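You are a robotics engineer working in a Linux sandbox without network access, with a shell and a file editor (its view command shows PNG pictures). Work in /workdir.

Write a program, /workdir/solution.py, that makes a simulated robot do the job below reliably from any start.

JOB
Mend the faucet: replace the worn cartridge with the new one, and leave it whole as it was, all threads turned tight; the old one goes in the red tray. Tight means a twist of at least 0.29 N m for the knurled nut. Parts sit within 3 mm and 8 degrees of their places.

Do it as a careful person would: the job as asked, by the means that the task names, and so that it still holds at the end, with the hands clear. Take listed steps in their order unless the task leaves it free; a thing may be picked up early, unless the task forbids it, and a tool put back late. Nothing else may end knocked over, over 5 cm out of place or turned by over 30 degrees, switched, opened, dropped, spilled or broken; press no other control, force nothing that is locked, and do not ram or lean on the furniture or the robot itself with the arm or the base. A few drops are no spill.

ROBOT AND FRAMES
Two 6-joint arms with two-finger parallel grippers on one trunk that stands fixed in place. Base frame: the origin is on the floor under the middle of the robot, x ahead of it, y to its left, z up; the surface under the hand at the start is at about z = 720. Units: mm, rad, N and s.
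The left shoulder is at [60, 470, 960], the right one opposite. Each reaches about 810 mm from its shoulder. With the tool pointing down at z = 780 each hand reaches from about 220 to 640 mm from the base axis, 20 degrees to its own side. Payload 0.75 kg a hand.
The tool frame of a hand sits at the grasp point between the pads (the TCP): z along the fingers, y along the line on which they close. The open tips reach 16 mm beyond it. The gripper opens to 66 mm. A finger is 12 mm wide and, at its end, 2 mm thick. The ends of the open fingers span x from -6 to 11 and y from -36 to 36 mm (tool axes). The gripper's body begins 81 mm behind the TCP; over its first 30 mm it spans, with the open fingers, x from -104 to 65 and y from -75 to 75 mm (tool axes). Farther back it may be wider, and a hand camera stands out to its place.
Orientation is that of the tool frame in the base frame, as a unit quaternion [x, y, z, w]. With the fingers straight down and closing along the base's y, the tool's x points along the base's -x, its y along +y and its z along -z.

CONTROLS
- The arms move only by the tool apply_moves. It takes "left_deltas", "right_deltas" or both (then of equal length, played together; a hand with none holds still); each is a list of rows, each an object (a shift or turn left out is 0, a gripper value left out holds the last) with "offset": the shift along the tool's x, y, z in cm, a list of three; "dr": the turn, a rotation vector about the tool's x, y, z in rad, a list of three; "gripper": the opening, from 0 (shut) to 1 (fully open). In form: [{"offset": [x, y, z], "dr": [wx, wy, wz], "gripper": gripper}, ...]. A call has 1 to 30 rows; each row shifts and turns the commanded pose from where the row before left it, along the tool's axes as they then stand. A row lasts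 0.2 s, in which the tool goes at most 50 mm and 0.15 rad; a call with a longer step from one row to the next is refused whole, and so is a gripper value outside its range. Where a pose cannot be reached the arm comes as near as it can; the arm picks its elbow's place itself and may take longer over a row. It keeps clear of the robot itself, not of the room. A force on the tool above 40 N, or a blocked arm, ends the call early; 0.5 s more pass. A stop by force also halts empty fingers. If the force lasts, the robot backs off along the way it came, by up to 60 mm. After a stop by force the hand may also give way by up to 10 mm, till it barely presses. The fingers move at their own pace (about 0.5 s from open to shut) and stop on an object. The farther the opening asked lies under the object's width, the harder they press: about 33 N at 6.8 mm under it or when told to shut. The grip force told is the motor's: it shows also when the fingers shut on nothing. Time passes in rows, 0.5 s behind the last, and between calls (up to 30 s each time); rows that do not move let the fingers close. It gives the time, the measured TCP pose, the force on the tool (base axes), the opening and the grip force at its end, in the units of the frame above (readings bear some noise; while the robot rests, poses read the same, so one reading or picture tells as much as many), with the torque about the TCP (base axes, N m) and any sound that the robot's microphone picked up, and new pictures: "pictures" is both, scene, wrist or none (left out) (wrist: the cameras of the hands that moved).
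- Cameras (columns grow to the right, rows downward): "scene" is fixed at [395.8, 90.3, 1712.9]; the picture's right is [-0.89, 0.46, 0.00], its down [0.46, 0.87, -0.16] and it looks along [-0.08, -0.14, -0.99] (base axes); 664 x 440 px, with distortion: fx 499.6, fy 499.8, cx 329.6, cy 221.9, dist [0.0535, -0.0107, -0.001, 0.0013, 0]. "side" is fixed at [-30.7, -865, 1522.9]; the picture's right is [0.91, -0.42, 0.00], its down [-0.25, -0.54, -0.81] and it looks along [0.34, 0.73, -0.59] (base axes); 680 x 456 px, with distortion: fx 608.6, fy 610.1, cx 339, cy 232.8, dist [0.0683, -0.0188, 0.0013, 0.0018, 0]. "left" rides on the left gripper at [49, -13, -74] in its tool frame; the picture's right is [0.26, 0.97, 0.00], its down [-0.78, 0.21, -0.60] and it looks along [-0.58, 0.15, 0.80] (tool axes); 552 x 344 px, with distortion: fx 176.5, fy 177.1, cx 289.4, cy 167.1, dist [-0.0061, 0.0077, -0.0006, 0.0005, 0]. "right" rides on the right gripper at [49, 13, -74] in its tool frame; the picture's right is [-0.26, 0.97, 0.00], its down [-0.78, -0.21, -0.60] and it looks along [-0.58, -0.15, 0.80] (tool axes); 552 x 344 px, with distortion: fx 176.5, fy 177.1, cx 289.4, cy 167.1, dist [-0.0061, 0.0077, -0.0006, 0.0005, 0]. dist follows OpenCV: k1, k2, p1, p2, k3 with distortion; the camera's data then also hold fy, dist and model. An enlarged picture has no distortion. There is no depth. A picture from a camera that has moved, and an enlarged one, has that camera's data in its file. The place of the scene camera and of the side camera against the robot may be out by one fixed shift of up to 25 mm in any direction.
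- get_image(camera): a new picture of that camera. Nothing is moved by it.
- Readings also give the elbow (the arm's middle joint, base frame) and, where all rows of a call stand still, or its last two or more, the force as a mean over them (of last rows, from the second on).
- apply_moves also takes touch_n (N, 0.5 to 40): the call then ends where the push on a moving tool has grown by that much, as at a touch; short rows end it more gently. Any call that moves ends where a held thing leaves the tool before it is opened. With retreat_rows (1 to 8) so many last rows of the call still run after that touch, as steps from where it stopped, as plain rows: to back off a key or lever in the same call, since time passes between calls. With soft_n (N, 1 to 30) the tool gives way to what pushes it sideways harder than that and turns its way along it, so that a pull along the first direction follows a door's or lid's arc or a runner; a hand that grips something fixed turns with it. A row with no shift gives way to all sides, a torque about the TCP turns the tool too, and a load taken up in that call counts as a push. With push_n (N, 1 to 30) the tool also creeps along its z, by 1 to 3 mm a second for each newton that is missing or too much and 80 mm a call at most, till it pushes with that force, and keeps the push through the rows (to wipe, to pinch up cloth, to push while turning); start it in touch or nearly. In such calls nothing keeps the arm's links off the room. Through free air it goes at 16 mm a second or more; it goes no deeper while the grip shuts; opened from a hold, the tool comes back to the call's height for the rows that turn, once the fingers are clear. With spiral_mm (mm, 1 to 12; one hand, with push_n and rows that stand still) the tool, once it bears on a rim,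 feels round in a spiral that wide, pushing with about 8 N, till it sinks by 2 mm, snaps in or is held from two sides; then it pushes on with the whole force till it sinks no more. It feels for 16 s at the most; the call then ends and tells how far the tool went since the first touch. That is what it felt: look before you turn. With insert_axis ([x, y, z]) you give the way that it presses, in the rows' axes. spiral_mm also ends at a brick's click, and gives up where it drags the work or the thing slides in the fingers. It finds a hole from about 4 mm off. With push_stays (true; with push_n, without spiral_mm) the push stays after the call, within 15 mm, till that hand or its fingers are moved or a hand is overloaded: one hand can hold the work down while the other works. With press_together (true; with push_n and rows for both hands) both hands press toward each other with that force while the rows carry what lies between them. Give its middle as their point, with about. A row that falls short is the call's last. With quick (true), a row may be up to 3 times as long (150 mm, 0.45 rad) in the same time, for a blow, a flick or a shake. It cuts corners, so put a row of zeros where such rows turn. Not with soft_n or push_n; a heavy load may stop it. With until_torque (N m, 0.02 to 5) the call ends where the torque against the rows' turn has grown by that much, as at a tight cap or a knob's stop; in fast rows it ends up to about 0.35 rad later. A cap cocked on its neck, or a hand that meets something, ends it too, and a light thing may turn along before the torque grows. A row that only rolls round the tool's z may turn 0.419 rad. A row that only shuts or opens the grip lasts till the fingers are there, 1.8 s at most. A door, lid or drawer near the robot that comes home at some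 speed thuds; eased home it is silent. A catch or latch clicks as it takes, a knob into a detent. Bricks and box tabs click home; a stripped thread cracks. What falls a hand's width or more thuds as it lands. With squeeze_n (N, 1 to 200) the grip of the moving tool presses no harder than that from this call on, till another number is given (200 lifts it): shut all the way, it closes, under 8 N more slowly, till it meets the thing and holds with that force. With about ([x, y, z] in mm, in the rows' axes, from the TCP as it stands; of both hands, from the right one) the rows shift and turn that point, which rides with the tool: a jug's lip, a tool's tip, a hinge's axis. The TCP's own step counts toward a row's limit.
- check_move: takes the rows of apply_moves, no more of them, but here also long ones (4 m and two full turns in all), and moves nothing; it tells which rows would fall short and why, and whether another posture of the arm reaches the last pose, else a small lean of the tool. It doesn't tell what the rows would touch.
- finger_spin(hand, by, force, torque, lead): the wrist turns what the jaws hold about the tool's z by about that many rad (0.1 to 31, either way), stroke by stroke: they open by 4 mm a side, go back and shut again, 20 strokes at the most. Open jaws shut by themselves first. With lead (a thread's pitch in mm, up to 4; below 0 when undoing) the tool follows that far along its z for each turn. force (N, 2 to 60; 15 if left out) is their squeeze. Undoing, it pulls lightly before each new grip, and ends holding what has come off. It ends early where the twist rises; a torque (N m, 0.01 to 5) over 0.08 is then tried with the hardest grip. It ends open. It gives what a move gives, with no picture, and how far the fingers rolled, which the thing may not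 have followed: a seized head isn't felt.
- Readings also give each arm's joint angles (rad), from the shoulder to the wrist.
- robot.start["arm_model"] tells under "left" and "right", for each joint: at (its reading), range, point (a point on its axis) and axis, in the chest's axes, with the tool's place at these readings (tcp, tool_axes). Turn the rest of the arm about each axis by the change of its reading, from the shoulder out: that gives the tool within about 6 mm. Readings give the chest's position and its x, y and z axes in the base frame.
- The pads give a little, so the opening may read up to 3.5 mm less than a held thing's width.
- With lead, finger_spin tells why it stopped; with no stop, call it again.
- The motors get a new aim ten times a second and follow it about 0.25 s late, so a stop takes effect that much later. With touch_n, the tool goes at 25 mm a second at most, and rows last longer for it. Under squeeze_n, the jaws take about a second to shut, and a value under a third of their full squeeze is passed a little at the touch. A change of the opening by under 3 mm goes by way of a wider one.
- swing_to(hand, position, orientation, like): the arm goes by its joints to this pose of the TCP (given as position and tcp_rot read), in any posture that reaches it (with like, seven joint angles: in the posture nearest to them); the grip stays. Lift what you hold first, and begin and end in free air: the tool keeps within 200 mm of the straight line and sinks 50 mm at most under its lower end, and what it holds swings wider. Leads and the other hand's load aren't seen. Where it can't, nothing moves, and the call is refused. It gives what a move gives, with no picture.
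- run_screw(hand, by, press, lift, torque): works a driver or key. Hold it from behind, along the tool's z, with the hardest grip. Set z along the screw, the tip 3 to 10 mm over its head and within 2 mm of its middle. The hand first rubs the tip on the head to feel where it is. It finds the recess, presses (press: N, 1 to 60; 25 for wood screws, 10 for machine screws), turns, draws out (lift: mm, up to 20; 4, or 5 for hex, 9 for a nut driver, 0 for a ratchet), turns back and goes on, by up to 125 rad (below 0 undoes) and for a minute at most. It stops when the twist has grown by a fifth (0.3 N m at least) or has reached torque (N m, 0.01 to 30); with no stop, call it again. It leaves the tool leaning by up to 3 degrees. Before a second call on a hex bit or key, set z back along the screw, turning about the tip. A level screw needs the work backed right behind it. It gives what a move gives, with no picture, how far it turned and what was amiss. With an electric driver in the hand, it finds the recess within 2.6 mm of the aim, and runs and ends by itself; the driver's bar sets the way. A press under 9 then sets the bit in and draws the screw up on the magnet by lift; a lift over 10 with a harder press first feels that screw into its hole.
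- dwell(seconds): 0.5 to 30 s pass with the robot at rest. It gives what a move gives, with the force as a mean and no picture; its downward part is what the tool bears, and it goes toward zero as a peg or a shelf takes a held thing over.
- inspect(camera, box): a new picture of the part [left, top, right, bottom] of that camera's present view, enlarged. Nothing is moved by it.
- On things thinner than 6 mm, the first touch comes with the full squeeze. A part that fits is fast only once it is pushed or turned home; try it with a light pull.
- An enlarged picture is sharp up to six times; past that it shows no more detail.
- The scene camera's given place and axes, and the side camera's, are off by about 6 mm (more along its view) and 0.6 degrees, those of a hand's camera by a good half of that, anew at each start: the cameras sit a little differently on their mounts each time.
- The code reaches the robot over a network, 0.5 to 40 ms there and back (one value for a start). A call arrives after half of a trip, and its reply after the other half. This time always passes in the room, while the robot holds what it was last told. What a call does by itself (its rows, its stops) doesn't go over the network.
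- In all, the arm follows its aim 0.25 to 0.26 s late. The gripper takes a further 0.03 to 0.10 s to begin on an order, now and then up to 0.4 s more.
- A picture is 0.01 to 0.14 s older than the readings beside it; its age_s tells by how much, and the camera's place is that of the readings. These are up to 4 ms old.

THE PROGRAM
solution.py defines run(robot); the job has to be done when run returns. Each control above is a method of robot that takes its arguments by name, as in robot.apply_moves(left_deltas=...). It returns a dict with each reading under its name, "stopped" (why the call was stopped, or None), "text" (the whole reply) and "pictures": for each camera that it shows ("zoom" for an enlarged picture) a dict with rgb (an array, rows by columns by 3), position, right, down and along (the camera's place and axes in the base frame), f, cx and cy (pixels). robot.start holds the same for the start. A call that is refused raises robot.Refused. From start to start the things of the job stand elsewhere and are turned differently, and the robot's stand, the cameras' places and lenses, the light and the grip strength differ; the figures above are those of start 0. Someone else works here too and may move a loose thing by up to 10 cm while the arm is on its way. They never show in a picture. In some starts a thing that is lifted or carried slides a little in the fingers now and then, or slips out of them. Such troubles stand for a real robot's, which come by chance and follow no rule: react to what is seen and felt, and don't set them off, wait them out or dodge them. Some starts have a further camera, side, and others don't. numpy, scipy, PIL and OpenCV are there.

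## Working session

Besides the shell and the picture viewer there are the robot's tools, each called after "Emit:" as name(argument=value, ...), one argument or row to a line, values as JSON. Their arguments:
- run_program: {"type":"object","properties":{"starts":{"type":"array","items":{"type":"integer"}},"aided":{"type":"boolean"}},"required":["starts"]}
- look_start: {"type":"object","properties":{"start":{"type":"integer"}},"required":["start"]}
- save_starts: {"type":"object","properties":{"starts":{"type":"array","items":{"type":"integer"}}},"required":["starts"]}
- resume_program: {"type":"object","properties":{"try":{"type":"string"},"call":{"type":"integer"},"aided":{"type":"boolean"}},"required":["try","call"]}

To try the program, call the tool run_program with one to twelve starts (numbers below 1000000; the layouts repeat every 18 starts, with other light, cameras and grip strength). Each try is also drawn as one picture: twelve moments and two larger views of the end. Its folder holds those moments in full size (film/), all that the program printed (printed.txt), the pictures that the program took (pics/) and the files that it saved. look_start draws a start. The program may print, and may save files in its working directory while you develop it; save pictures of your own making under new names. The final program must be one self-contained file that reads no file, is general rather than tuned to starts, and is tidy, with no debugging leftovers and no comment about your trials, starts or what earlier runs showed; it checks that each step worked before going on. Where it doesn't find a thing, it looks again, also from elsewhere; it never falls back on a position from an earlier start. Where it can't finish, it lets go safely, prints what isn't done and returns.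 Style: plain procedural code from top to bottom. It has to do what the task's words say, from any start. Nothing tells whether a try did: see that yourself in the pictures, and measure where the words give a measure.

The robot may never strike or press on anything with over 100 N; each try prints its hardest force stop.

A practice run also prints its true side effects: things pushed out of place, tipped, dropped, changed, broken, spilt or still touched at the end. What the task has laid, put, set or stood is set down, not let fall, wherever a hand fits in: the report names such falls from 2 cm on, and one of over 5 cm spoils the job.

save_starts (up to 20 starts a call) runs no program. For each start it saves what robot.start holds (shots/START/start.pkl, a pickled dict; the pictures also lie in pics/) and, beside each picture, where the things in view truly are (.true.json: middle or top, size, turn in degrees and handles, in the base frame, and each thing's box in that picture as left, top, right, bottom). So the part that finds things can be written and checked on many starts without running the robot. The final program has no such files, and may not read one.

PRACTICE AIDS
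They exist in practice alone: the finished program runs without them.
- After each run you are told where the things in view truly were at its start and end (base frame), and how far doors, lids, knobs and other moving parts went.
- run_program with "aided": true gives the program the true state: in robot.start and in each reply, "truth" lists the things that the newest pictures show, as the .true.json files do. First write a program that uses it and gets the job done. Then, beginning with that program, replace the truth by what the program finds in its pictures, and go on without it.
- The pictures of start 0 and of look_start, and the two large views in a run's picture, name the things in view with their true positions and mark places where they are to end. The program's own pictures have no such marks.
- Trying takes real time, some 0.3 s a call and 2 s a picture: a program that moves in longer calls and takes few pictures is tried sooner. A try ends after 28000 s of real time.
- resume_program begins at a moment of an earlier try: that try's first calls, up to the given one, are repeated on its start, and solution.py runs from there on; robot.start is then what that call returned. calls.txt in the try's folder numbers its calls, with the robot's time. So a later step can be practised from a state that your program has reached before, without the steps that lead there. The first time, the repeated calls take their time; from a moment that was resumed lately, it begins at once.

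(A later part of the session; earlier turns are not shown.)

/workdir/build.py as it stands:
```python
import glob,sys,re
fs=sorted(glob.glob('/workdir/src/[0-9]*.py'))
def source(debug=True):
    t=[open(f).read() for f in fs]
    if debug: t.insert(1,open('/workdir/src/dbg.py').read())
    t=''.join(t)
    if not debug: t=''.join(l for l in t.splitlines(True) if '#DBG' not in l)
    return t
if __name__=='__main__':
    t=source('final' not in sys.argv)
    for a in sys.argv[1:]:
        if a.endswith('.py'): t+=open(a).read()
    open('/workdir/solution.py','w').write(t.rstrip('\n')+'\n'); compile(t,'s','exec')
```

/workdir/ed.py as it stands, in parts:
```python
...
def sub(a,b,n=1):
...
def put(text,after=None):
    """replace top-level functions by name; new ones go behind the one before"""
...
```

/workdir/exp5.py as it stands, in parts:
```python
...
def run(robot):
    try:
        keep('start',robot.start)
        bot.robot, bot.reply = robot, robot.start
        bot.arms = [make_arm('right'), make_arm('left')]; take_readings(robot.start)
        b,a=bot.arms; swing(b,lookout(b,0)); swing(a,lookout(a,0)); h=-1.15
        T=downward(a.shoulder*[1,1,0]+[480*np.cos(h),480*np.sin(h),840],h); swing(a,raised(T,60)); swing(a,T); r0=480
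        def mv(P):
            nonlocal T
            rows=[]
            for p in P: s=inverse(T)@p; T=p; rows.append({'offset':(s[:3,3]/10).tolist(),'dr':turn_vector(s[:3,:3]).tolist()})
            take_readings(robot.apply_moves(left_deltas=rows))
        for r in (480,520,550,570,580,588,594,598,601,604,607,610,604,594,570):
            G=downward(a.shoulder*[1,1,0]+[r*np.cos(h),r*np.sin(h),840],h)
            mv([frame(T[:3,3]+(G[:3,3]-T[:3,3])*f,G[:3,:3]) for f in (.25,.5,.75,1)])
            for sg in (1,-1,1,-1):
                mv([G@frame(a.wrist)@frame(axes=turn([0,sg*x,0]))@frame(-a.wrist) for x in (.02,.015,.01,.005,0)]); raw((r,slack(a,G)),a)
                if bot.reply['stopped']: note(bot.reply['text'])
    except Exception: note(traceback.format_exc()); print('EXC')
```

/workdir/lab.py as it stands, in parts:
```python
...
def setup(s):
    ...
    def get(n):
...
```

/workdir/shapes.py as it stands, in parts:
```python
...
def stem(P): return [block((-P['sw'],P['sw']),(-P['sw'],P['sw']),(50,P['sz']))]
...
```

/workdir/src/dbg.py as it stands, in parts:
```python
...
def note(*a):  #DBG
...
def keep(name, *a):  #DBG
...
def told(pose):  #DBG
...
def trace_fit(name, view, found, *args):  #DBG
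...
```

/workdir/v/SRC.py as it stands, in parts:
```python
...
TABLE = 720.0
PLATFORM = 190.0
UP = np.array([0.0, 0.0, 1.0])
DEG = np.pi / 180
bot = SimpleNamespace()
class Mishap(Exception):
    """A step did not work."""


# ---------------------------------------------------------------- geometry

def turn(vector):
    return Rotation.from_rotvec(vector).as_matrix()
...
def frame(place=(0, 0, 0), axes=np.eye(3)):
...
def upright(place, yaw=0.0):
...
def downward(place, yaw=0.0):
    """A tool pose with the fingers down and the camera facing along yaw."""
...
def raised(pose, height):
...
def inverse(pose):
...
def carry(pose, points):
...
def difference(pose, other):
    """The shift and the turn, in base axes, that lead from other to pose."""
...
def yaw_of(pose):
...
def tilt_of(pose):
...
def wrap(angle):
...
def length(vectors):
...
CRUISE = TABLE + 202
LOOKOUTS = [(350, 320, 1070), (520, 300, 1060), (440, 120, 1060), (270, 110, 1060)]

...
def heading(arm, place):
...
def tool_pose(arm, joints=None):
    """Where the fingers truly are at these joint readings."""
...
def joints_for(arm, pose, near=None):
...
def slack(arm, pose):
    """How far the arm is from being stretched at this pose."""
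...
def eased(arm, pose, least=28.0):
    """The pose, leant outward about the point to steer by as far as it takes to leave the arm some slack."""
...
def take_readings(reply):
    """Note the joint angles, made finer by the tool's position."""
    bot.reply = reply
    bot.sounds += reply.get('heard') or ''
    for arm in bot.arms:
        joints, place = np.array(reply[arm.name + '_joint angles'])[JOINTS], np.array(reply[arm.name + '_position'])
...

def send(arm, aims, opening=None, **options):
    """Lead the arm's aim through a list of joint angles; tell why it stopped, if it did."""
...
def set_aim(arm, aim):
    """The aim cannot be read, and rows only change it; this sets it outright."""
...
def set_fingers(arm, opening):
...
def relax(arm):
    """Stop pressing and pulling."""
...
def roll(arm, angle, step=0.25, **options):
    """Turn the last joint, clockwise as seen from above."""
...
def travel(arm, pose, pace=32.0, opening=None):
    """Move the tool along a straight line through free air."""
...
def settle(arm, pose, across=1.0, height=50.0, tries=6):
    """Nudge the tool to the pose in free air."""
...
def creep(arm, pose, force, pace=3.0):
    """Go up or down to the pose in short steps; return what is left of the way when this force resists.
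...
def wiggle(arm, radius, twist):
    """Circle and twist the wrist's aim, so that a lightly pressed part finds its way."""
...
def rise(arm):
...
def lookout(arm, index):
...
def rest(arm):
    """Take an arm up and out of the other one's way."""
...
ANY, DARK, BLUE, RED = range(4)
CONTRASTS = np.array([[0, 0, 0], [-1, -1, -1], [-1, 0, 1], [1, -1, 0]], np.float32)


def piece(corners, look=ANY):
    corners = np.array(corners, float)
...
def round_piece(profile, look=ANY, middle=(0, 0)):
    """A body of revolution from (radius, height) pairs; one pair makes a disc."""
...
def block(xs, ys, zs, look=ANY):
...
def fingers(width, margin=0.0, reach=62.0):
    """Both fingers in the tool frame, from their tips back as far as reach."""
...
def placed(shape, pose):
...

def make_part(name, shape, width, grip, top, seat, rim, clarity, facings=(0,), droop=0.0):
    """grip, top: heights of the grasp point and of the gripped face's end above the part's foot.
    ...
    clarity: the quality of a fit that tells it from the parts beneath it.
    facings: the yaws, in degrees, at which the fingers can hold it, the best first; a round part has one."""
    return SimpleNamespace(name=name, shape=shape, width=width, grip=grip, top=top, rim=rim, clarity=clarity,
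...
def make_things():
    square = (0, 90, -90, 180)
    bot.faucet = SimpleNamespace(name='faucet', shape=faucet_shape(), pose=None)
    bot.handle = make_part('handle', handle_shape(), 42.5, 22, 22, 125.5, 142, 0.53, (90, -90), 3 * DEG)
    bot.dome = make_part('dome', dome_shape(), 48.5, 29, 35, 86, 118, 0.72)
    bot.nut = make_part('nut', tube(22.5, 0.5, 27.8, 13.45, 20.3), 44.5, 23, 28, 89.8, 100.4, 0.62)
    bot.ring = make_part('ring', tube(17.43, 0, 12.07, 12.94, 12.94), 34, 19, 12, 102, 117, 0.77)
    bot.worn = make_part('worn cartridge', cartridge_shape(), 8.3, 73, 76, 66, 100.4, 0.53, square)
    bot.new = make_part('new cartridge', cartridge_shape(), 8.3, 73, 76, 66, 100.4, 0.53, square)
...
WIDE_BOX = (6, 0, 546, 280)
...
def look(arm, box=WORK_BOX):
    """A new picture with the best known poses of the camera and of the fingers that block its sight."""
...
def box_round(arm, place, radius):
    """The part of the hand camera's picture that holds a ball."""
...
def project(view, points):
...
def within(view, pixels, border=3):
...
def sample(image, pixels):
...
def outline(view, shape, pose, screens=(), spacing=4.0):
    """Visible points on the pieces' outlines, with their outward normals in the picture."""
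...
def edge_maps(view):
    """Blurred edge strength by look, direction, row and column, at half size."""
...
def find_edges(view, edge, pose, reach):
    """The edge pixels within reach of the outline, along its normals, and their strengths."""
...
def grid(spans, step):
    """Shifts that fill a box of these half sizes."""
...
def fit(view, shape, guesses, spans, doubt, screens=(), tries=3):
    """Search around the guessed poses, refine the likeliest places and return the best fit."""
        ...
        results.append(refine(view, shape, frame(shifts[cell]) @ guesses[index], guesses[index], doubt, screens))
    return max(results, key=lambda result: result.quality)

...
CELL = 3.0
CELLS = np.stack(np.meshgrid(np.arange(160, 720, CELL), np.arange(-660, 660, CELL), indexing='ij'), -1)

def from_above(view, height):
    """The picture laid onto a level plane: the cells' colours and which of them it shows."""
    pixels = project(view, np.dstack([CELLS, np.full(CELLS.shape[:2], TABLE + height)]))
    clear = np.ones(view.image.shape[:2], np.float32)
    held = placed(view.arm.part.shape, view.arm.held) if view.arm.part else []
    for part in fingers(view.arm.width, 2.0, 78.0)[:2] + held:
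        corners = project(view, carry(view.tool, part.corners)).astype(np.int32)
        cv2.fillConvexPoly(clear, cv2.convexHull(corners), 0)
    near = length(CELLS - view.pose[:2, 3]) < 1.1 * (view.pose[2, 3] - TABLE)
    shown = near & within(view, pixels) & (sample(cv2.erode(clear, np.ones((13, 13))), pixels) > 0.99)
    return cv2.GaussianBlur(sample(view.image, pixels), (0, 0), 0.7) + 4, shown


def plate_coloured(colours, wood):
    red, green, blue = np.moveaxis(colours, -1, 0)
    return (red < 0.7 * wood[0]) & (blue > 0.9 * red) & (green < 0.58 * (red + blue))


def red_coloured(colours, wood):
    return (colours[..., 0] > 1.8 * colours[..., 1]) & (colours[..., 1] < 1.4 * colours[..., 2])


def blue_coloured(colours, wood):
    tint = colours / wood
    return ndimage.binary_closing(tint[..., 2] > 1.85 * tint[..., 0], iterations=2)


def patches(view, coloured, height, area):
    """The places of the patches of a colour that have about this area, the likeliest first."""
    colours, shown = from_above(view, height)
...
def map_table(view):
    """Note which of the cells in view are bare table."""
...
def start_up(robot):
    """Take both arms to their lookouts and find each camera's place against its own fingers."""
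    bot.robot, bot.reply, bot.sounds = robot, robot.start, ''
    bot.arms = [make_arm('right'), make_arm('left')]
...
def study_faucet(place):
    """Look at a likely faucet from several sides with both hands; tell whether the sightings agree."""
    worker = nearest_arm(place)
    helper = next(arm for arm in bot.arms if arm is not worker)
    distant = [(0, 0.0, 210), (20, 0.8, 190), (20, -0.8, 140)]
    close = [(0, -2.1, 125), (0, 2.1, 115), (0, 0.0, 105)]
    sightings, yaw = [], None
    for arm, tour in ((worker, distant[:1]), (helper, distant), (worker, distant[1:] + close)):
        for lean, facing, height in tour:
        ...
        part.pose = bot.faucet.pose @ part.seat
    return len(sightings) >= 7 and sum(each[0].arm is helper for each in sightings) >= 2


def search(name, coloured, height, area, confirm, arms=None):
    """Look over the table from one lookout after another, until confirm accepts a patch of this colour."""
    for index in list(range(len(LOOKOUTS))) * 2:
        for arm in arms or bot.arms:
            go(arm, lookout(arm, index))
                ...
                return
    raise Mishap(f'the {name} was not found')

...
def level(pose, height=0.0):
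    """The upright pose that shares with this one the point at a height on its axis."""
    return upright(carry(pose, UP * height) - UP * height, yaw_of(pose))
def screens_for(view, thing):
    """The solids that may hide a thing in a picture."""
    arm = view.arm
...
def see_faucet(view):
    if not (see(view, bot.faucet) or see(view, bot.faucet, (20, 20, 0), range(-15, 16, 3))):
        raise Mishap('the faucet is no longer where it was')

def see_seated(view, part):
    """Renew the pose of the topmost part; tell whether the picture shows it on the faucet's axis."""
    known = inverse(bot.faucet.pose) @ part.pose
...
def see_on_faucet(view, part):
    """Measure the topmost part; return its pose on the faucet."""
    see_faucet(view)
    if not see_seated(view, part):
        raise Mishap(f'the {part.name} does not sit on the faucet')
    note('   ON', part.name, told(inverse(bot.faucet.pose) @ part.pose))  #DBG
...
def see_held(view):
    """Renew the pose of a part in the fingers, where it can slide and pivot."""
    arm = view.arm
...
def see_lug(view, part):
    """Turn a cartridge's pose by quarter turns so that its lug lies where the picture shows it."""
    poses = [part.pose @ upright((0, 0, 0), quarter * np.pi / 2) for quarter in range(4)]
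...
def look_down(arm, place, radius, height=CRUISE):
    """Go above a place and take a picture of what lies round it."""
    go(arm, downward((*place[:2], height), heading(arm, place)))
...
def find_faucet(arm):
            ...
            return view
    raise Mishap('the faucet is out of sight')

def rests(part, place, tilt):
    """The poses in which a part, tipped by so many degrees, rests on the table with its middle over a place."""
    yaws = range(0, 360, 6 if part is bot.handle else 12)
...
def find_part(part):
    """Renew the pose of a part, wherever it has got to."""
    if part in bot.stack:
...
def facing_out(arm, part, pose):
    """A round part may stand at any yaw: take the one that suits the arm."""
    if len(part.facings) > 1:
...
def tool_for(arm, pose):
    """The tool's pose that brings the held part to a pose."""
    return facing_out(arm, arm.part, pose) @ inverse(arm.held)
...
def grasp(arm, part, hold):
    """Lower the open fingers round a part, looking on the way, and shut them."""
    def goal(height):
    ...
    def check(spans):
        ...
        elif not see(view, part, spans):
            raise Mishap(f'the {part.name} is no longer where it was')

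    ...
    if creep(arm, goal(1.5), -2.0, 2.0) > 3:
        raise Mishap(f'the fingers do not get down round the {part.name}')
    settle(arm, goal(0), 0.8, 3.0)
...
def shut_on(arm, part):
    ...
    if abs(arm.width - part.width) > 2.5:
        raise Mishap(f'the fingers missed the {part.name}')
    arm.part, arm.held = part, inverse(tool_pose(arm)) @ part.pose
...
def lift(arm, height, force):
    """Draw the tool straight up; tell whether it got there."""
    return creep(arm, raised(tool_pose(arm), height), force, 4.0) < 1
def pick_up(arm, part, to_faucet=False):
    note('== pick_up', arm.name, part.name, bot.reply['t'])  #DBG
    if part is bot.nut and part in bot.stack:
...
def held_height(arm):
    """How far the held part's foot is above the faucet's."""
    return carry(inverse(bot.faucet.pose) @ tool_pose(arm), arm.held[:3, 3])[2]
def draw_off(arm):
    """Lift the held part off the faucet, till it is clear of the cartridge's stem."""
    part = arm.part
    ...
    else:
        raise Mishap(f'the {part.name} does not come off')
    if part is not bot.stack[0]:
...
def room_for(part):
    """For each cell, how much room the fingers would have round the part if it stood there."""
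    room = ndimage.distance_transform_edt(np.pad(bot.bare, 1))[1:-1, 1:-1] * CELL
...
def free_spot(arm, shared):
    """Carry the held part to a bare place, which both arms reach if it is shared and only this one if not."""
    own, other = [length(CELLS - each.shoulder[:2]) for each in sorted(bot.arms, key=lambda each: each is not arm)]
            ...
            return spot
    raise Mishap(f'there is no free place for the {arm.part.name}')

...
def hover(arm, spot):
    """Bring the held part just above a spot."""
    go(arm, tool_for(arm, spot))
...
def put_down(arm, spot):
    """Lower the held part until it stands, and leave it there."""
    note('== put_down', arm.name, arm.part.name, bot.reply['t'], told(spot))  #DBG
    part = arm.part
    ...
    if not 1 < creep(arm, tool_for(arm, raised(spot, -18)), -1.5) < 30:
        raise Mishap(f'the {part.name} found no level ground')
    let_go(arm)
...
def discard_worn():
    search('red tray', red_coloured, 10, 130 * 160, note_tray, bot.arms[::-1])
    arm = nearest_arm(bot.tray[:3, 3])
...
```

```bash
cd /workdir && cat > src/50_seeing.py <<'EOF'
# ------------------------------------------------------------ keeping track of things

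ASKEW = 9 * DEG
FALLEN = 55 * DEG
TILES = [np.array([x, y, TABLE]) for x in (280, 420, 560) for y in range(-560, 561, 140)]


def level(pose, height=0.0):
    """The upright pose that shares with this one the point at a height on its axis."""
    return upright(carry(pose, UP * height) - UP * height, yaw_of(pose))


def stance(thing, height=0.0):
    return thing.pose if tilt_of(thing.pose) > ASKEW else level(thing.pose, height)


def place_of(part):
    return carry(part.pose, part.middle)


def others(*things):
    """The posed shapes of the faucet and the parts, apart from these."""
    return [(each.shape, each.pose) for each in [bot.faucet] + bot.parts
            if each.pose is not None and not any(each is thing for thing in things)]


def screens_for(view, thing):
    """The solids that may hide a thing in a picture."""
    held = view.arm.part
    return others(thing, held) + ([(held.shape, view.tool @ view.arm.held)] if held and held is not thing else [])


def match(view, thing, guesses, spans):
    """The best fit of the faucet or of a loose part round these guesses."""
    tilt = 0.08 if thing is bot.handle or tilt_of(guesses[0]) > ASKEW else 0.005
    found = fit(view, thing.shape, guesses, spans, [50, 50, 5, tilt, tilt, 0.2], screens_for(view, thing), 5)
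    trace_fit(thing.name, view, found, guesses, spans, screens_for(view, thing))  #DBG
    return found


def see(view, thing, spans=(4, 4, 3), yaws=(0,), least=0.5):
    """Renew the pose of the faucet or of a loose part; tell whether the picture shows it there."""
    found = match(view, thing, [stance(thing) @ upright((0, 0, 0), yaw * DEG) for yaw in yaws], spans)
    if found.quality < least:
        return False
    if thing is bot.faucet:
        for part in bot.stack:
            part.pose = found.pose @ inverse(thing.pose) @ part.pose
    thing.pose = found.pose
    return True


def see_faucet(view):
    if not (see(view, bot.faucet, least=0.65) or see(view, bot.faucet, (20, 20, 0), range(-15, 16, 3))):
        raise Mishap('the faucet is no longer where it was')


def see_seated(view, part):
    """Renew the pose of the topmost part; tell whether the picture shows it on the faucet's axis."""
    known = inverse(bot.faucet.pose) @ part.pose
    tilt = 0.05 if part is bot.handle else 0.005
    for low, high in ((known[2, 3], known[2, 3]), (part.seat[2, 3], part.rim)):
        guess = bot.faucet.pose @ upright(UP * (low + high) / 2, yaw_of(known))
        found = fit(view, part.shape, [guess], (1.1, 1.1, (high - low) / 2 + 3), [0.3, 0.3, 5, tilt, tilt, 0.2],
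                    screens_for(view, part))
        trace_fit(part.name, view, found, [guess], None, screens_for(view, part))  #DBG
        if found.quality > part.clarity:
            part.pose = found.pose
            return True
    return False


def see_on_faucet(view, part):
    """Measure the topmost part; return its pose on the faucet."""
    see_faucet(view)
    if not see_seated(view, part):
        raise Mishap(f'the {part.name} does not sit on the faucet')
    note('   ON', part.name, told(inverse(bot.faucet.pose) @ part.pose))  #DBG
    return inverse(bot.faucet.pose) @ part.pose


def see_held(view):
    """Renew the pose of a part in the fingers, where it can slide and pivot."""
    arm = view.arm
    shape, results = placed(arm.part.shape, arm.held), []
    for span in (4, 12):
        guesses = [view.tool @ frame(axes=turn([0, pivot * DEG, 0])) for pivot in range(-2 * span, 2 * span + 1, 4)]
        results.append(fit(view, shape, guesses, (span, 2.5, span + 1), [5, 0.3, 5, 0.005, 0.1, 0.03],
                           screens_for(view, arm.part), span))
        found = best(results)
        trace_held(view, found, span)  #DBG
        if found.quality > 0.7:
            break
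    if found.quality > 0.5:
        arm.held = inverse(view.tool) @ found.pose @ arm.held
    return found.quality > 0.5


def see_lug(view, part):
    """Turn a cartridge's pose by quarter turns so that its lug lies where the picture shows it."""
    poses = [part.pose @ upright((0, 0, 0), quarter * np.pi / 2) for quarter in range(4)]
    scores = []
    for pose in poses:
        edge = outline(view, part.shape[-1:], pose, [(part.shape[:-1], pose)], 1.5)
        scores.append(find_edges(view, edge, pose, 2)[1].sum() / (len(edge.points) + 3) if len(edge.points) else 0)
    part.pose = poses[np.argmax(scores)]
    note('    lug', np.array(scores) * 10, told(part.pose))  #DBG
    return max(scores) > sorted(scores)[-2] + 0.1


def looks_new(view, pose):
    """Tell whether the cartridge at this pose has the new one's blue neck."""
    neck = carry(pose, round_piece([(11, 38)]).corners)
    red, _, blue = np.median(sample(view.image, project(view, neck[None]))[0], axis=0)
    return blue > 1.15 * red


def look_down(arm, place, radius, height=CRUISE, facing=0.0):
    """Go above a place and take a picture of what lies round it."""
    go(arm, downward((*place[:2], height), heading(arm, place) + facing))
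    return look(arm, box_round(arm, place, radius))


def find_faucet():
    """Renew the faucet's pose, looking from farther and farther off; return a close picture of it."""
    for span, least in ((6, 0.65), (25, 0.65), (110, 0.55), (110, 0.45)):
        view = look_down(worker(), bot.faucet.pose[:3, 3] + UP * 50, 100 + span, CRUISE + span - 6)
        if see(view, bot.faucet, (span, span, 1.6), grid([span / 3], 5)[:, 0], least):
            view = look_down(worker(), bot.faucet.pose[:3, 3] + UP * 50, 106)
            if see(view, bot.faucet, (8, 8, 3), least=least):
                return view
    raise Mishap('the faucet is out of sight')


def rests(part, place, tilt):
    """The poses in which a part, tipped by so many degrees, rests on the table with its middle over a place."""
    yaws = range(0, 360, 6 if part is bot.handle else 12)
    if tilt % 180 == 0 and part is not bot.handle:
        yaws = [0] if part.facings is ROUND else range(0, 90, 15)
    tipped = frame(axes=turn([0, tilt * DEG, 0]) @ (part.seat[:3, :3] if tilt else np.eye(3))) @ frame(-part.middle)
    height = TABLE - carry(tipped, part.shape[0].corners)[:, 2].min()
    return [upright((*place[:2], height), yaw * DEG) @ tipped for yaw in yaws]


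def leaning(part, pose, most):
    """The poses that lean from this one by up to so many degrees to any side, about the part's middle."""
    return [pose @ frame(part.middle, turn(tilt * DEG)) @ frame(-part.middle)
            for tilt in grid((most, most, 0), 12.5) if length(tilt) < most + 7]


def sight_part(part, place, span, tilts=(0,)):
    """Tell whether a part rests within span of a place at one of these tilts, and renew its pose if so."""
    radius = 95 if part is bot.handle else 50
    view = look_down(nearest_arm(place), np.r_[place[:2], TABLE + 20], radius + span, CRUISE + span)
    edge_maps(view)[:] *= cv2.pyrDown(uncovered(view, others(part, bot.faucet)))
    results = [match(view, part, rests(part, place, tilt), (span, span, 0)) for tilt in tilts]
    for facing in (0.0, 1.5, -1.5):
        if best(results).quality < 0.5:
            return False
        place = carry(best(results).pose, part.middle)
        view = look_down(nearest_arm(place), place + UP * 12, radius, facing=facing)
        results = [match(view, part, rests(part, place, tilt), (8, 8, 8)) for tilt in tilts]
        if best(results).quality < part.clarity + 0.05:
            tipped = match(view, part, leaning(part, best(results).pose, 25), (8, 8, 8))
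            results += [tipped] if tipped.quality > best(results).quality + 0.1 else []
        found = best(results)
        taken = any(length((pose[:3, 3] - place)[:2]) < 25 for _, pose in others(part))
        if taken or part.facings is SQUARE and looks_new(view, found.pose) != (part is bot.new):
            return False
        if found.quality > max(0.62, part.clarity - 0.05):
            part.pose = found.pose
            if part.facings is not SQUARE or tilt_of(part.pose) > ASKEW or see_lug(view, part):
                return True
    return False


def sight_on_faucet(part):
    """Tell whether a part sits on the faucet's axis or hangs askew on its top, and renew its pose if so."""
    view = find_faucet()
    bot.stack = [other for other in bot.stack if other is not part]
    if see_seated(view, part):
        bot.stack.append(part)
        return True
    perch = bot.faucet.pose @ upright(UP * (part.rim + 3), yaw_of(part.pose) - yaw_of(bot.faucet.pose))
    found = match(view, part, leaning(part, perch, 38), (18, 18, 14))
    if found.quality > part.clarity + 0.04:
        part.pose = found.pose
    return found.quality > part.clarity + 0.04


def find_part(part):
    """Renew the pose of a part, wherever it has got to."""
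    note('== find', part.name, bot.reply['t'])  #DBG
    place = place_of(part)
    if length((place - bot.faucet.pose[:3, 3])[:2]) < 45 and sight_on_faucet(part):
        return
    tilts = (0,) if part is bot.ring else (0, 90) if part.facings is SQUARE else (0, 180)
    areas = [(place, 15), (place, 105)] + [(tile, 80) for tile in sorted(TILES, key=lambda tile: length(tile - place))]
    if not any(sight_part(part, middle, span, tilts) for middle, span in areas):
        raise Lost(f'the {part.name} was not found')


def find_tray():
    """Return the pose of the middle of the red tray's floor."""
    def confirm(place):
        go(nearest_arm(place), downward((*place[:2], CRUISE + 130), heading(nearest_arm(place), place)))
        places = patches(look(nearest_arm(place), WIDE_BOX), red_coloured, 10, 130 * 160)
        bot.tray = upright(places[0] + UP * 4) if places else None
        note('   tray', place, places)  #DBG
        return bool(places)

    search('red tray', red_coloured, 10, 130 * 160, confirm)


EOF
cat > src/55_handling.py <<'EOF'
# ------------------------------------------------------------------ handling parts

HANDY = 45.0


def facing_out(arm, part, pose):
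    """A round part may stand at any yaw: take the one that suits the arm."""
    if part.facings is not ROUND or tilt_of(pose) > ASKEW:
        return pose
    return pose @ upright((0, 0, 0), heading(arm, pose[:3, 3]) - yaw_of(pose))


def tool_for(arm, pose):
    """The tool's pose that brings the held part to a pose."""
    return facing_out(arm, arm.part, pose) @ inverse(arm.held)


def hold_at(part, facing, lean):
    """The tool's pose in a part's frame, from its yaw and its lean about the closing line in degrees."""
    touch = (part.grip - 16.7 + part.top) / 2
    height = touch if abs(lean * DEG) < FALLEN else part.middle[2] / 2
    return downward(UP * height, facing * DEG) @ frame(axes=turn([0, lean * DEG, 0])) @ frame((-2.5, 0, touch - part.grip))


def awkwardness(arm, tool):
    """What it costs that a pose is near the end of the arm's reach or of its wrist's roll."""
    return max(0, 28 - slack(arm, tool)) + 500 * (abs(wrap(heading(arm, carry(tool, arm.wrist)) - yaw_of(tool))) > 2.7)


def choose_hold(arm, part, goals):
    """The cheapest hold on a part that is to go to these goals, clear of all else, and what it costs."""
    stand = facing_out(arm, part, stance(part, part.grip))
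    fallen = tilt_of(stand) > FALLEN
    facings = part.facings if not fallen else (0, 180) if part is bot.handle else ROUND
    hand = fingers(opening_for(part), 3.0, 98.0)[:2] + [block((-114, 75), (-85, 85), (-200, -71))]
    obstacles = [carry(pose, each.corners) for shape, pose in others(part) for each in shape]
    obstacles = np.concatenate(obstacles + [grid((0, 660, 0), 10) + PLATFORM_EDGE])
    options = []
    for facing in facings:
        for lean in range(-180, 180, 3) if fallen else range(-24, 25):
            hold = hold_at(part, facing, lean)
            cost = max(180 - tilt_of(stand @ hold) / DEG, 0 if fallen else abs(lean))
            if cost > 45:
                continue
            cost += awkwardness(arm, raised(stand @ hold, 20))
            cost += 8 * abs(wrap((facing - facings[0]) * DEG)) * (tilt_of(stand) < ASKEW)
            for goal in goals:
                cost += awkwardness(arm, facing_out(arm, part, goal) @ hold_at(part, facing * (facings is not ROUND), lean))
            if stand[2, 3] < TABLE + 60:
                points = carry(inverse(stand @ hold), obstacles)
                cost += 3 * sum(max(0, -(points @ each.faces[:, :3].T + each.faces[:, 3]).max(1).min()) for each in hand)
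            options.append((cost, hold))
    return min(options, key=lambda option: option[0])


def opening_for(part):
    return 60 if tilt_of(part.pose) > FALLEN and part.facings is SQUARE else min(66, part.width + 22)


def grasp(arm, part, hold):
    """Lower the open fingers round a part, looking on the way, and shut them."""
    def goal(height):
        return raised(facing_out(arm, part, stance(part, part.grip)) @ hold, height)

    def check(spans):
        view = look(arm)
        if part in bot.stack:
            see_on_faucet(view, part)
        elif not see(view, part, spans):
            raise Mishap(f'the {part.name} is no longer where it was')

    go(arm, goal(0), opening_for(part))
    travel(arm, goal(max(0, part.top - part.grip) + 32), 16)
    check((8, 8, 6))
    settle(arm, goal(20), 2.5)
    creep(arm, goal(8), -2.0, 6.0)
    check((3, 3, 3))
    if creep(arm, goal(1.5), -2.0, 2.0) > 3:
        raise Mishap(f'the fingers do not get down round the {part.name}')
    settle(arm, goal(0), 0.8, 3.0)
    shut_on(arm, part)


def shut_on(arm, part):
    set_fingers(arm, 0)
    held = inverse(tool_pose(arm)) @ part.pose
    by_body = part.facings is SQUARE and tilt_of(held) < np.pi - FALLEN
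    if abs(arm.width - (35 if by_body else part.width)) > 2.5:
        raise Mishap(f'the fingers missed the {part.name}')
    arm.part, arm.held = part, held @ upright((0, 0, 0), yaw_of(inverse(held)) * (part.facings is ROUND))


def let_go(arm):
    part, arm.part = arm.part, None
    part.pose = tool_pose(arm) @ arm.held
    relax(arm)
    set_fingers(arm, arm.width + 16)


def lift(arm, height, force=6.0):
    """Draw the tool straight up; tell whether it got there."""
    return creep(arm, raised(tool_pose(arm), height), force, 4.0) < 1


def held_height(arm):
    """How far the held part's foot is above the faucet's."""
    return carry(inverse(bot.faucet.pose) @ tool_pose(arm), arm.held[:3, 3])[2]


def draw_off(arm):
    """Lift the held part off the faucet, till it is clear of the cartridge's stem."""
    part = arm.part
    for force in (7.0, 10.0, 14.0):
        if lift(arm, part.rim + 3 - held_height(arm), force):
            break
        wiggle(arm, 4.0, 2 * DEG)
    else:
        raise Mishap(f'the {part.name} does not come off')
    if part is not bot.stack[0]:
        lift(arm, 146 - held_height(arm))
    bot.stack.remove(part)


def pick_up(arm, part, hold):
    note('== pick_up', arm.name, part.name, bot.reply['t'], told(inverse(hold)))  #DBG
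    if part is bot.nut and part in bot.stack:
        undo_nut(arm)
    else:
        grasp(arm, part, hold)
    if part in bot.stack:
        draw_off(arm)
    elif tilt_of(part.pose) > ASKEW:
        lift(arm, 30)
    rise(arm)
    see_held(look(arm))


def room_for(part):
    """For each cell, how much room the fingers would have round the part if it stood there."""
    room = ndimage.distance_transform_edt(np.pad(bot.bare, 1))[1:-1, 1:-1] * CELL
    bulks = [(carry(bot.faucet.pose, (0, along, 0)), size - part.grip) for along, size in ((0, 125), (110, 70), (180, 70))]
    for place, size in bulks + [(pose[:3, 3], 30) for _, pose in others(part)]:
        room = np.minimum(room, length(CELLS - place[:2]) - size)
    if part is bot.handle:
        room = np.minimum(room, ndimage.shift(room, -60 / CELL * bot.faucet.pose[:2, 1], order=1) + 15)
    return room


def survey(arm):
    for index in range(len(LOOKOUTS)):
        go(arm, lookout(arm, index))
        map_table(look(arm, WIDE_BOX))


def free_spot(arm, shared):
    """Carry the held part to a bare place, which both arms reach if it is shared and only this one if not."""
    own, other = [length(CELLS - each.shoulder[:2]) for each in (arm, other_arm(arm))]
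    allowed = (np.maximum(own, other) < 590) if shared else (own > 270) & (own < 520) & (other > 625)
    allowed &= CELLS[..., 0] > PLATFORM_EDGE[0] + (95 if arm.part.grip < 50 else 55)
    reach = np.maximum(own, other) - 80 if shared else own
    effort = 8 * np.maximum(0, reach - 470) + (reach if shared else length(CELLS - bot.faucet.pose[:2, 3]))
    for _ in range(6):
        room = room_for(arm.part)
        merit = np.where(allowed & (room > 42), np.minimum(room, 80) - 0.08 * effort, -np.inf)
        cell = np.unravel_index(merit.argmax(), room.shape)
        note('   spot', CELLS[cell], room[cell]); keep('bare', bot.bare.copy(), room, CELLS[cell])  #DBG
        if not allowed[cell]:
            survey(arm)
            continue
        spot = upright((*CELLS[cell], TABLE), yaw_of(bot.faucet.pose))
        go(arm, tool_for(arm, raised(spot, 220)))
        map_table(look(arm, WIDE_BOX))
        if room_for(arm.part)[cell] > max(40, min(room[cell], 80) - 15):
            return spot
    raise Mishap(f'there is no free place for the {arm.part.name}')


def hover(arm, spot):
    """Bring the held part just above a spot."""
    go(arm, tool_for(arm, spot))
    see_held(look(arm))
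    travel(arm, tool_for(arm, raised(spot, 25)), 16)


def put_down(arm, spot):
    """Lower the held part until it stands, and leave it there."""
    note('== put_down', arm.name, arm.part.name, bot.reply['t'], told(spot))  #DBG
    part = arm.part
    see_held(look(arm))
    settle(arm, tool_for(arm, raised(spot, 20)), 4.0)
    if not 1 < creep(arm, tool_for(arm, raised(spot, -18)), -1.5) < 30:
        raise Mishap(f'the {part.name} found no level ground')
    let_go(arm)
    part.pose = level(part.pose)
    see(look(arm), part)
    lift(arm, part.top - part.grip + 20)
    rise(arm)


def park(arm, shared=False):
    spot = free_spot(arm, shared)
    hover(arm, spot)
    put_down(arm, spot)


def home_in(arm, pose, pace, opening=None):
    """Travel to a pose in which the hand's weight may make the wrist hang, and make up for that."""
    travel(arm, pose, pace, opening)
    for _ in range(4):
        error = difference(pose, tool_pose(arm))
        note('      home', error * [1, 1, 1, 57, 57, 57], arm.joints)  #DBG
        if length(error[:3]) < 2.5 and length(error[3:]) < 0.03:
            break
        send(arm, np.linspace(arm.aim, arm.aim + 0.8 * (joints_for(arm, pose, arm.joints) - arm.joints), 4)[1:])


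def pass_over(giver):
    """Hold a fallen part's top toward the other hand, which takes it from that side."""
    note('== pass_over', giver.name, bot.reply['t'])  #DBG
    part, taker = giver.part, other_arm(giver)

    def twisted(arm, tool):
        joints = joints_for(arm, tool)
        return abs(joints[3]) + 0.5 * abs(joints[5]) + 10 * max(0, joints[4] - 1.9) + 10 * max(0, 0.3 - joints[4])

    meeting = frame(MEETING, turn([giver.side * np.pi / 2, 0, 0]))
    offers = [meeting @ upright(-part.middle, spin * DEG) @ inverse(giver.held) for spin in range(0, 360, 10)]
    offer = min(offers, key=lambda tool: twisted(giver, tool) + 20 * tool[2, 2] * (part.facings is SQUARE))
    go(giver, downward(MEETING, heading(giver, MEETING)))
    home_in(giver, offer, 25)
    see_held(look(giver))
    part.pose = tool_pose(giver) @ giver.held
    for distance, spans, yaws in ((110, None, None), (60, (14, 14, 10), range(-45, 45, 15)), (30, (5, 5, 5), [0])):
        holds = [hold_at(part, facing, 0) for facing in (SQUARE if part.facings is SQUARE else (90, -90))]
        hold = min(holds, key=lambda each: twisted(taker, part.pose @ each) + 2 * (part.pose @ each)[2, 0])
        home_in(taker, part.pose @ raised(hold, distance), distance / 4, 66)
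        if spans and not see(look(taker), part, spans, yaws if part.facings is SQUARE else [0], 0.45):
            raise Mishap(f'the {taker.name} hand does not see the {part.name} in the other one')
    home_in(taker, part.pose @ hold, 6)
    shut_on(taker, part)
    giver.part = None
    set_fingers(giver, 66)
    travel(giver, tool_pose(giver) @ frame(-UP * 70), 10)
    taker.held = inverse(hold) @ upright((0, 0, 0), yaw_of(hold) * (part.facings is ROUND))
    go(taker, downward(MEETING, heading(taker, MEETING)))
    see_held(look(taker))


def fetch(arm, part, goals):
    """Get a part into this hand, fit for these goals. If it lies badly or out of reach, first stand it elsewhere."""
    for moves in range(4):
        find_part(part)
        cost, hold = choose_hold(arm, part, goals)
        note('   hold cost', cost)  #DBG
        mover = nearest_arm(place_of(part))
        on_top = part.pose[2, 3] > TABLE + 60
        if (mover is arm and part in bot.stack) if on_top else cost < HANDY * (1 + moves) and tilt_of(part.pose) < ASKEW:
            return pick_up(arm, part, hold)
        pick_up(mover, part, choose_hold(mover, part, [raised(bot.faucet.pose, part.rim + 20)] * on_top)[1])
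        if tilt_of(part.pose) > FALLEN:
            pass_over(mover)
            mover = other_arm(mover)
        park(mover, shared=mover is not arm)
    raise Mishap(f'the {part.name} does not stay where it is put')


EOF
cat > src/60_job.py <<'EOF'
# ------------------------------------------------------------------------ the nut

PITCH = 1.5
THREAD = 4.5
TIGHT = 0.5


def roll_to(arm, angle):
    """Roll the last joint to an angle, counted clockwise from the middle of its range."""
    for step in (0.25, 0.15, 0.1):
        if not roll(arm, angle + arm.side * arm.aim[5], step):
            return
    raise Mishap(f'the {arm.name} hand is blocked')


def nut_pose(arm, height=0.0):
    """The tool's pose, at its present yaw, that puts the last joint's axis on the nut's."""
    place = bot.nut.pose[:3, 3] + UP * (bot.nut.grip + height + arm.fix[2, 3])
    return downward(place, yaw_of(tool_pose(arm) @ inverse(arm.fix))) @ arm.fix


def regrip_nut(arm, angle):
    """Roll the open fingers to an angle, centre them on the nut and shut them; return the nut's turn from its seat."""
    roll_to(arm, angle)
    height = see_on_faucet(look(arm), bot.nut)[2, 3]
    settle(arm, nut_pose(arm), 0.7, 4.0, 8)
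    shut_on(arm, bot.nut)
    relax(arm)
    return (height - bot.nut.seat[2, 3]) / PITCH * 2 * np.pi


def undo_nut(arm):
    """Unscrew the nut, no farther than it takes, and end holding it."""
    limit = arm.roll_limit - 0.2
    go(arm, downward(bot.nut.pose[:3, 3], heading(arm, bot.nut.pose[:3, 3])), 62)
    travel(arm, nut_pose(arm, 45), 16)
    see_on_faucet(look(arm), bot.nut)
    settle(arm, nut_pose(arm, 35), 2.5)
    creep(arm, nut_pose(arm, 4), -2.0, 6.0)
    for _ in range(8):
        free = limit - max(0.0, THREAD / PITCH * 2 * np.pi - regrip_nut(arm, limit)) - 1.2
        for angle in np.arange(free, -limit, -0.8):
            roll_to(arm, angle)
            if lift(arm, 6, 3.0):
                return
            relax(arm)
        if free <= -limit:
            roll_to(arm, -limit)
        let_go(arm)
    raise Mishap('the nut does not come off')


def twist(arm):
    return abs(bot.reply[arm.name + '_wrist_torque'][2])


def tighten_nut(arm):
    """Screw the nut down, the last bit in small steps, until it resists the wanted twist."""
    note('== tighten', bot.reply['t'])  #DBG
    limit = arm.roll_limit - 0.2
    for _ in range(8):
        left = regrip_nut(arm, -limit)
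        creep(arm, raised(tool_pose(arm), -5), -0.5)
        stopped = roll(arm, np.clip(left - 1.0, 0.1, 2 * limit - 0.3), step=0.2, until_torque=0.3)
        firm = 0
        while ('torque' in (stopped or '') or left < 2 * limit) and firm < 2 and -arm.side * arm.aim[5] < limit:
            roll(arm, np.interp(twist(arm), [0.15, TIGHT], [8, 1]) * DEG)
            firm = firm + 1 if twist(arm) > TIGHT else 0
        reached = twist(arm)
        let_go(arm)
        if firm == 2:
            print(f'The nut holds against {reached:.2f} N m.')
            return
    raise Mishap('the nut does not get tight')


# ------------------------------------------------------------------------ the job

def lower_onto_faucet(arm, depth):
    """Line the held part up by sight, then let it feel its way down till its foot is at this height."""
    part = arm.part
    note('== lower', arm.name, part.name, bot.reply['t'])  #DBG

    def goal(height):
        return tool_for(arm, bot.faucet.pose @ frame(UP * height))

    def measure():
        view = look(arm)
        if not see_held(view):
            raise Mishap(f'the {part.name} is askew in the fingers')
        see_faucet(view)

    def sink(force):
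        creep(arm, raised(tool_pose(arm), depth - 1 - held_height(arm)), -force, 2.5)
        return held_height(arm)

    go(arm, goal(0))
    measure()
    clear = 152 if bot.stack else part.rim + 14
    travel(arm, goal(clear + 5), 12)
    settle(arm, goal(clear), 1.5)
    bot.stack.append(part)
    creep(arm, goal(part.rim + 10), -1.0, 5.0)
    for _ in range(4):
        measure()
        for height in (6, 3.5):
            creep(arm, goal(part.rim + height), -0.5, 1.5)
            settle(arm, goal(part.rim + height), 0.45, tries=5)
        creep(arm, goal(part.rim - 2), -0.3, 1.5)
        for size in (3, 5, 6, 0):
            if sink(0.5) < part.rim - 3 and sink(3.0) < depth + 1.5:
                return
            note('   feel', size, told(inverse(bot.faucet.pose) @ tool_pose(arm) @ arm.held))  #DBG
            if size:
                wiggle(arm, size, size * DEG)
        lift(arm, part.rim + 7 - held_height(arm), 7.0)
    raise Mishap(f'the {part.name} did not go into its place')


def check_seat(arm, part, above=0.0):
    """Make sure by sight that a part sits at its place on the faucet, or so far above it."""
    pose = see_on_faucet(look(arm), part)
    off = abs(pose[2, 3] - part.seat[2, 3] - above)
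    if off > (1.3 if part.facings is ROUND else 2.4) or part.facings is not ROUND and abs(yaw_of(pose)) > 6.5 * DEG:
        raise Mishap(f'the {part.name} does not sit right')


def put_on(part):
    find_faucet()
    arm = worker()
    fetch(arm, part, [raised(bot.faucet.pose, part.rim + 20)])
    lower_onto_faucet(arm, part.seat[2, 3] + THREAD * (part is bot.nut or part is bot.dome))
    creep(arm, raised(tool_pose(arm), -10), -7.0 if part is bot.dome or part is bot.handle else -2.0, 4.0)
    note('   pressed', told(inverse(bot.faucet.pose) @ tool_pose(arm) @ arm.held))  #DBG
    let_go(arm)
    if part is bot.nut:
        check_seat(arm, part, THREAD)
        tighten_nut(arm)
    lift(arm, part.top - part.grip + 22)
    check_seat(arm, part)


def take_off(part):
    find_faucet()
    fetch(worker(), part, [raised(bot.faucet.pose, part.rim + 20)])
    park(worker())


def over_tray(arm):
    colours, shown = from_above(look(arm, WIDE_BOX), 4)
    near = shown & (length(CELLS - bot.tray[:2, 3]) < 42)
    note('   over tray', near.sum(), red_coloured(colours[near], None).mean())  #DBG
    return near.sum() > 50 and red_coloured(colours[near], None).mean() > 0.9


def in_tray(part):
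    find_tray()
    find_part(part)
    return length((place_of(part) - bot.tray[:3, 3])[:2]) < 45


def discard(part):
    """See to it that a part stands in the red tray."""
    for _ in range(3):
        if in_tray(part):
            return
        arm = nearest_arm(bot.tray[:3, 3])
        fetch(arm, part, [])
        hover(arm, bot.tray)
        if not over_tray(arm):
            raise Mishap('the red tray is no longer where it was')
        put_down(arm, bot.tray)
    raise Mishap(f'the {part.name} is not in the red tray')


def take_stock(spare):
    """Find the faucet, the spare part and the free places on the table."""
    search('faucet', plate_coloured, 12, 130 * 150, study_faucet)
    search(spare.name, blue_coloured, 40, 38 * 38, lambda place: sight_part(spare, place, 25, (0, 90)))
    survey(worker())


def clear_hands():
    """Leave what is held where it is safe, and take the hands up."""
    for arm in bot.arms:
        if arm.part in bot.stack and held_height(arm) > arm.part.rim - 3:
            draw_off(arm)
        if arm.part in bot.stack:
            let_go(arm)
        elif arm.part and tilt_of(arm.held) < np.pi - FALLEN:
            pass_over(arm)
            park(other_arm(arm))
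        elif arm.part:
            park(arm)
        if tool_pose(arm)[2, 3] < CRUISE - 30:
            relax(arm)
            set_fingers(arm, arm.width + 16 * (bot.reply[arm.name + '_grip_force'] > 5))
            lift(arm, 28)
            rise(arm)


def persist(step, *arguments):
    """Do a step; after a mishap, clear the hands and take it up again. Tell whether it is done."""
    for attempt in range(5):
        try:
            if attempt:
                clear_hands()
            step(*arguments)
            return True
        except (Mishap, bot.robot.Refused) as mishap:
            note('MISHAP', mishap, traceback.format_exc())  #DBG
            print(f'Setback: {mishap}.')
            if isinstance(mishap, Lost):
                break
    return False


def withdraw():
    clear_hands()
    for arm in sorted(bot.arms, key=lambda arm: tool_pose(arm)[2, 3]):
        rest(arm)


def run(robot):
    keep('start', robot.start)  #DBG
    start_up(robot)
    covers = [bot.ring, bot.nut, bot.dome, bot.handle]
    steps = [(take_stock, bot.new, 'find the faucet and the {}')]
    steps += [(take_off, part, 'take the {} off') for part in covers[::-1]]
    steps += [(discard, bot.worn, 'put the {} in the red tray')]
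    steps += [(put_on, part, 'fit the {}') for part in [bot.new] + covers]
    steps += [(discard, bot.worn, 'make sure that the {} is in the red tray')]
    while steps and persist(*steps[0][:2]):
        steps.pop(0)
    if not persist(withdraw):
        print('The hands may not be clear.')
    if steps:
        print('Not done: ' + '; '.join(text.format(part.name) for _, part, text in steps) + '.')
    else:
        print('The faucet is mended and the worn cartridge is in the red tray.')
EOF
cat > e4.py <<'EOF'
from ed import *
sub('''    """A step did not work."""
''','''    """A step did not work."""


class Lost(Mishap):
    """A thing was not found anywhere."""
''')
sub("raise Mishap(f'the {name} was not found')","raise Lost(f'the {name} was not found')")
sub('PLATFORM = 190.0\n','PLATFORM_EDGE = np.array([190.0, 0.0, 833.0])\n')
sub("CONTRASTS = np.array([[0, 0, 0], [-1, -1, -1], [-1, 0, 1], [1, -1, 0]], np.float32)\n","CONTRASTS = np.array([[0, 0, 0], [-1, -1, -1], [-1, 0, 1], [1, -1, 0]], np.float32)\nROUND = range(0, 360, 15)\nSQUARE = range(0, 360, 90)\n")
sub("clarity, facings=(0,), droop","clarity, facings=ROUND, droop")
sub(", the best first; a round part has one.",", the best first.")
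sub("    square = (0, 90, -90, 180)\n","")
sub("0.53, square)","0.53, SQUARE)",2)
sub("86, 118, 0.72)","86, 118, 0.7)")
sub("89.8, 100.4, 0.62)","89.8, 100.4, 0.66)")
sub("125.5, 142, 0.53","126, 142, 0.53")
sub("    bot.sounds += reply.get('heard') or ''\n","")
sub("bot.robot, bot.reply, bot.sounds = robot, robot.start, ''","bot.robot, bot.reply = robot, robot.start")
sub("max(results, key=lambda result: result.quality)","best(results)",2)
sub("confirm, arms=None):","confirm):")
sub("for arm in arms or bot.arms:","for arm in bot.arms:")
put('''
def best(results):
    return max(results, key=lambda result: result.quality)
''','grid')
put('''
def uncovered(view, screens):
    """A mask of the pixels that the fingers and these posed shapes leave free."""
    clear = np.ones(view.image.shape[:2], np.float32)
    for shape, pose in [(fingers(view.arm.width, 2.0, 78.0)[:2], view.tool)] + screens:
        for part in shape:
            corners = project(view, carry(pose, part.corners)).clip(-2000, 2500).astype(np.int32)
            cv2.fillConvexPoly(clear, cv2.convexHull(corners), 0)
    return cv2.erode(clear, np.ones((13, 13)))
''','hidden')
put('''
def from_above(view, height):
    """The picture laid onto a level plane: the cells' colours and which of them it shows."""
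    pixels = project(view, np.dstack([CELLS, np.full(CELLS.shape[:2], TABLE + height)]))
    clear = uncovered(view, [(view.arm.part.shape, view.tool @ view.arm.held)] if view.arm.part else [])
    near = length(CELLS - view.pose[:2, 3]) < 1.1 * (view.pose[2, 3] - TABLE)
    shown = near & within(view, pixels) & (sample(clear, pixels) > 0.99)
    return cv2.GaussianBlur(sample(view.image, pixels), (0, 0), 0.7) + 4, shown


def go(arm, pose, opening=None):
    """Go to a pose, or to the place above it at cruising height, clear of the faucet and the other arm."""
    rest(other_arm(arm))
    rise(arm)
    travel(arm, eased(arm, raised(pose, max(0.0, CRUISE - pose[2, 3]))), opening=opening)
    set_aim(arm, arm.aim)


def nearest_arm(place):
    return min(bot.arms, key=lambda arm: length(arm.shoulder - place))


def other_arm(arm):
    return bot.arms[arm is bot.arms[0]]


def worker():
    return nearest_arm(bot.faucet.pose[:3, 3])
''')
sub('''    worker = nearest_arm(place)
    helper = next(arm for arm in bot.arms if arm is not worker)
''','''    near = nearest_arm(place)
    far = other_arm(near)
''')
sub("((worker, distant[:1]), (helper, distant), (worker, distant[1:] + close))","((near, distant[:1]), (far, distant), (near, distant[1:] + close))")
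sub("each[0].arm is helper","each[0].arm is far")
sub("LOOKOUTS = [","MEETING = np.array([370.0, 0.0, 1040.0])\nLOOKOUTS = [")
open('/workdir/src/dbg.py','a').write('''def trace_held(view, found, span):  #DBG
    arm = view.arm; note('    held', view.number, arm.part.name, 'q', found.quality, difference(inverse(view.tool) @ found.pose, np.eye(4)) * [1, 1, 1, 57, 57, 57], 'span', span)  #DBG
    if found.quality: trace_fit(arm.part.name, view, SimpleNamespace(**{**vars(found), 'pose': found.pose @ arm.held, 'edge': SimpleNamespace(**{**vars(found.edge), 'points': carry(inverse(arm.held), found.edge.points)})}), [view.tool @ arm.held], 'held', screens_for(view, arm.part))  #DBG
''')
EOF
python3 e4.py && python3 build.py && cat > t2.py <<'EOF'
from lab import *
A=setup(0); make_things(); bot.arms=bot.arms[::-1]
for a in bot.arms: a.fix=frame((0,0,0))
bot.faucet.pose=upright((445,-86,720))
for p in bot.stack: p.pose=bot.faucet.pose@p.seat
for p in bot.stack:
    t0=time.time(); c,h=choose_hold(A['right'],p,[raised(bot.faucet.pose,p.rim+20)]); print(p.name,round(c),told(inverse(h)),round(time.time()-t0,2))
def twisted(arm, tool):
    joints = joints_for(arm, tool)
    return abs(joints[3]) + 0.5 * abs(joints[5]) + 10 * max(0, joints[4] - 1.9) + 10 * max(0, 0.3 - joints[4])
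for p,tilt in ((bot.handle,180),(bot.nut,180),(bot.new,90)):
  for g in bot.arms:
    p.pose=rests(p,np.array([330,g.side*250,720.]),tilt)[-1]; t0=time.time(); c,h=choose_hold(g,p,[]); t1=time.time()-t0
    held=inverse(h); held=held@upright((0,0,0),yaw_of(h)*(p.facings is ROUND)); k=other_arm(g)
    meeting = frame(MEETING, turn([g.side * np.pi / 2, 0, 0]))
    offers = [meeting @ upright(-p.middle, spin * DEG) @ inverse(held) for spin in range(0, 360, 10)]
    offer = min(offers, key=lambda tool: twisted(g, tool) + 20 * tool[2, 2] * (p.facings is SQUARE)); P=offer@held
    print(p.name,g.name,round(c),round(t1,1),'giver',joints_for(g,offer),offer[:3,0],'taker',[(joints_for(k,P@hold_at(p,f,0)),(P@hold_at(p,f,0))[:3,0]) for f in (90,-90)])
EOF
python3 t2.py | sed 's/array//g' | tr -s ' '
```

```text
worn cartridge 0 [ 2.5 0. 73. 0. 0. -0. ] 0.02
ring 0 [ 2.5 0. 19. 0. 0. -0. ] 0.12
nut 0 [ 2.5 0. 23. 0. 0. -0. ] 0.12
dome 0 [ 2.5 0. 29. 0. 0. -0. ] 0.12
handle 0 [ 2.5 0. 22. 0. 0. 90. ] 0.01
handle right 3 0.0 giver [ 0.69 0.37 1.85 2.03 1.04 -0.07] [-0.77 -0. 0.64] taker [(([ 0.7 , 0.37, 1.83, 2.03, 1.02, -1.63]), ([-0.64, 0. , -0.77])), (([0.7 , 0.37, 1.84, 2.04, 1.03, 1.49]), ([ 0.64, -0. , 0.77]))]
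handle left 3 0.0 giver [ 0.69 0.37 1.85 2.03 1.04 -0.07] [-0.77 0. 0.64] taker [(([0.7 , 0.37, 1.84, 2.04, 1.03, 1.49]), ([0.64, 0. , 0.77])), (([ 0.7 , 0.37, 1.83, 2.03, 1.02, -1.63]), ([-0.64, -0. , -0.77]))]
nut right 0 0.3 giver [ 0.69 0.37 1.84 2.03 1.04 -0.07] [-0.77 -0. 0.64] taker [(([ 0.7 , 0.37, 1.83, 2.03, 1.02, -1.63]), ([-0.64, 0. , -0.77])), (([0.7 , 0.37, 1.84, 2.04, 1.03, 1.49]), ([ 0.64, -0. , 0.77]))]
nut left 0 0.3 giver [ 0.69 0.37 1.84 2.03 1.04 -0.07] [-0.77 0. 0.64] taker [(([0.7 , 0.37, 1.84, 2.04, 1.03, 1.49]), ([0.64, 0. , 0.77])), (([ 0.7 , 0.37, 1.83, 2.03, 1.02, -1.63]), ([-0.64, -0. , -0.77]))]
new cartridge right 0 0.2 giver [ 0.98 0.84 0.32 0. 1.98 -0.59] [-0. -1. 0.] taker [(([0.61, 0.29, 1.97, 1.99, 1.11, 2.35]), ([ 1., -0., 0.])), (([ 0.6 , 0.3 , 1.95, 1.98, 1.12, -0.78]), ([-1., 0., 0.]))]
new cartridge left 0 0.2 giver [ 1.04 0.78 0.42 -0.15 1.85 -0.58] [-0. 1. -0.] taker [(([ 0.6 , 0.3 , 1.95, 1.98, 1.11, -0.95]), ([-0.98, -0. , -0.17])), (([0.61, 0.29, 1.97, 1.99, 1.11, 2.18]), ([0.98, 0. , 0.17]))]
```

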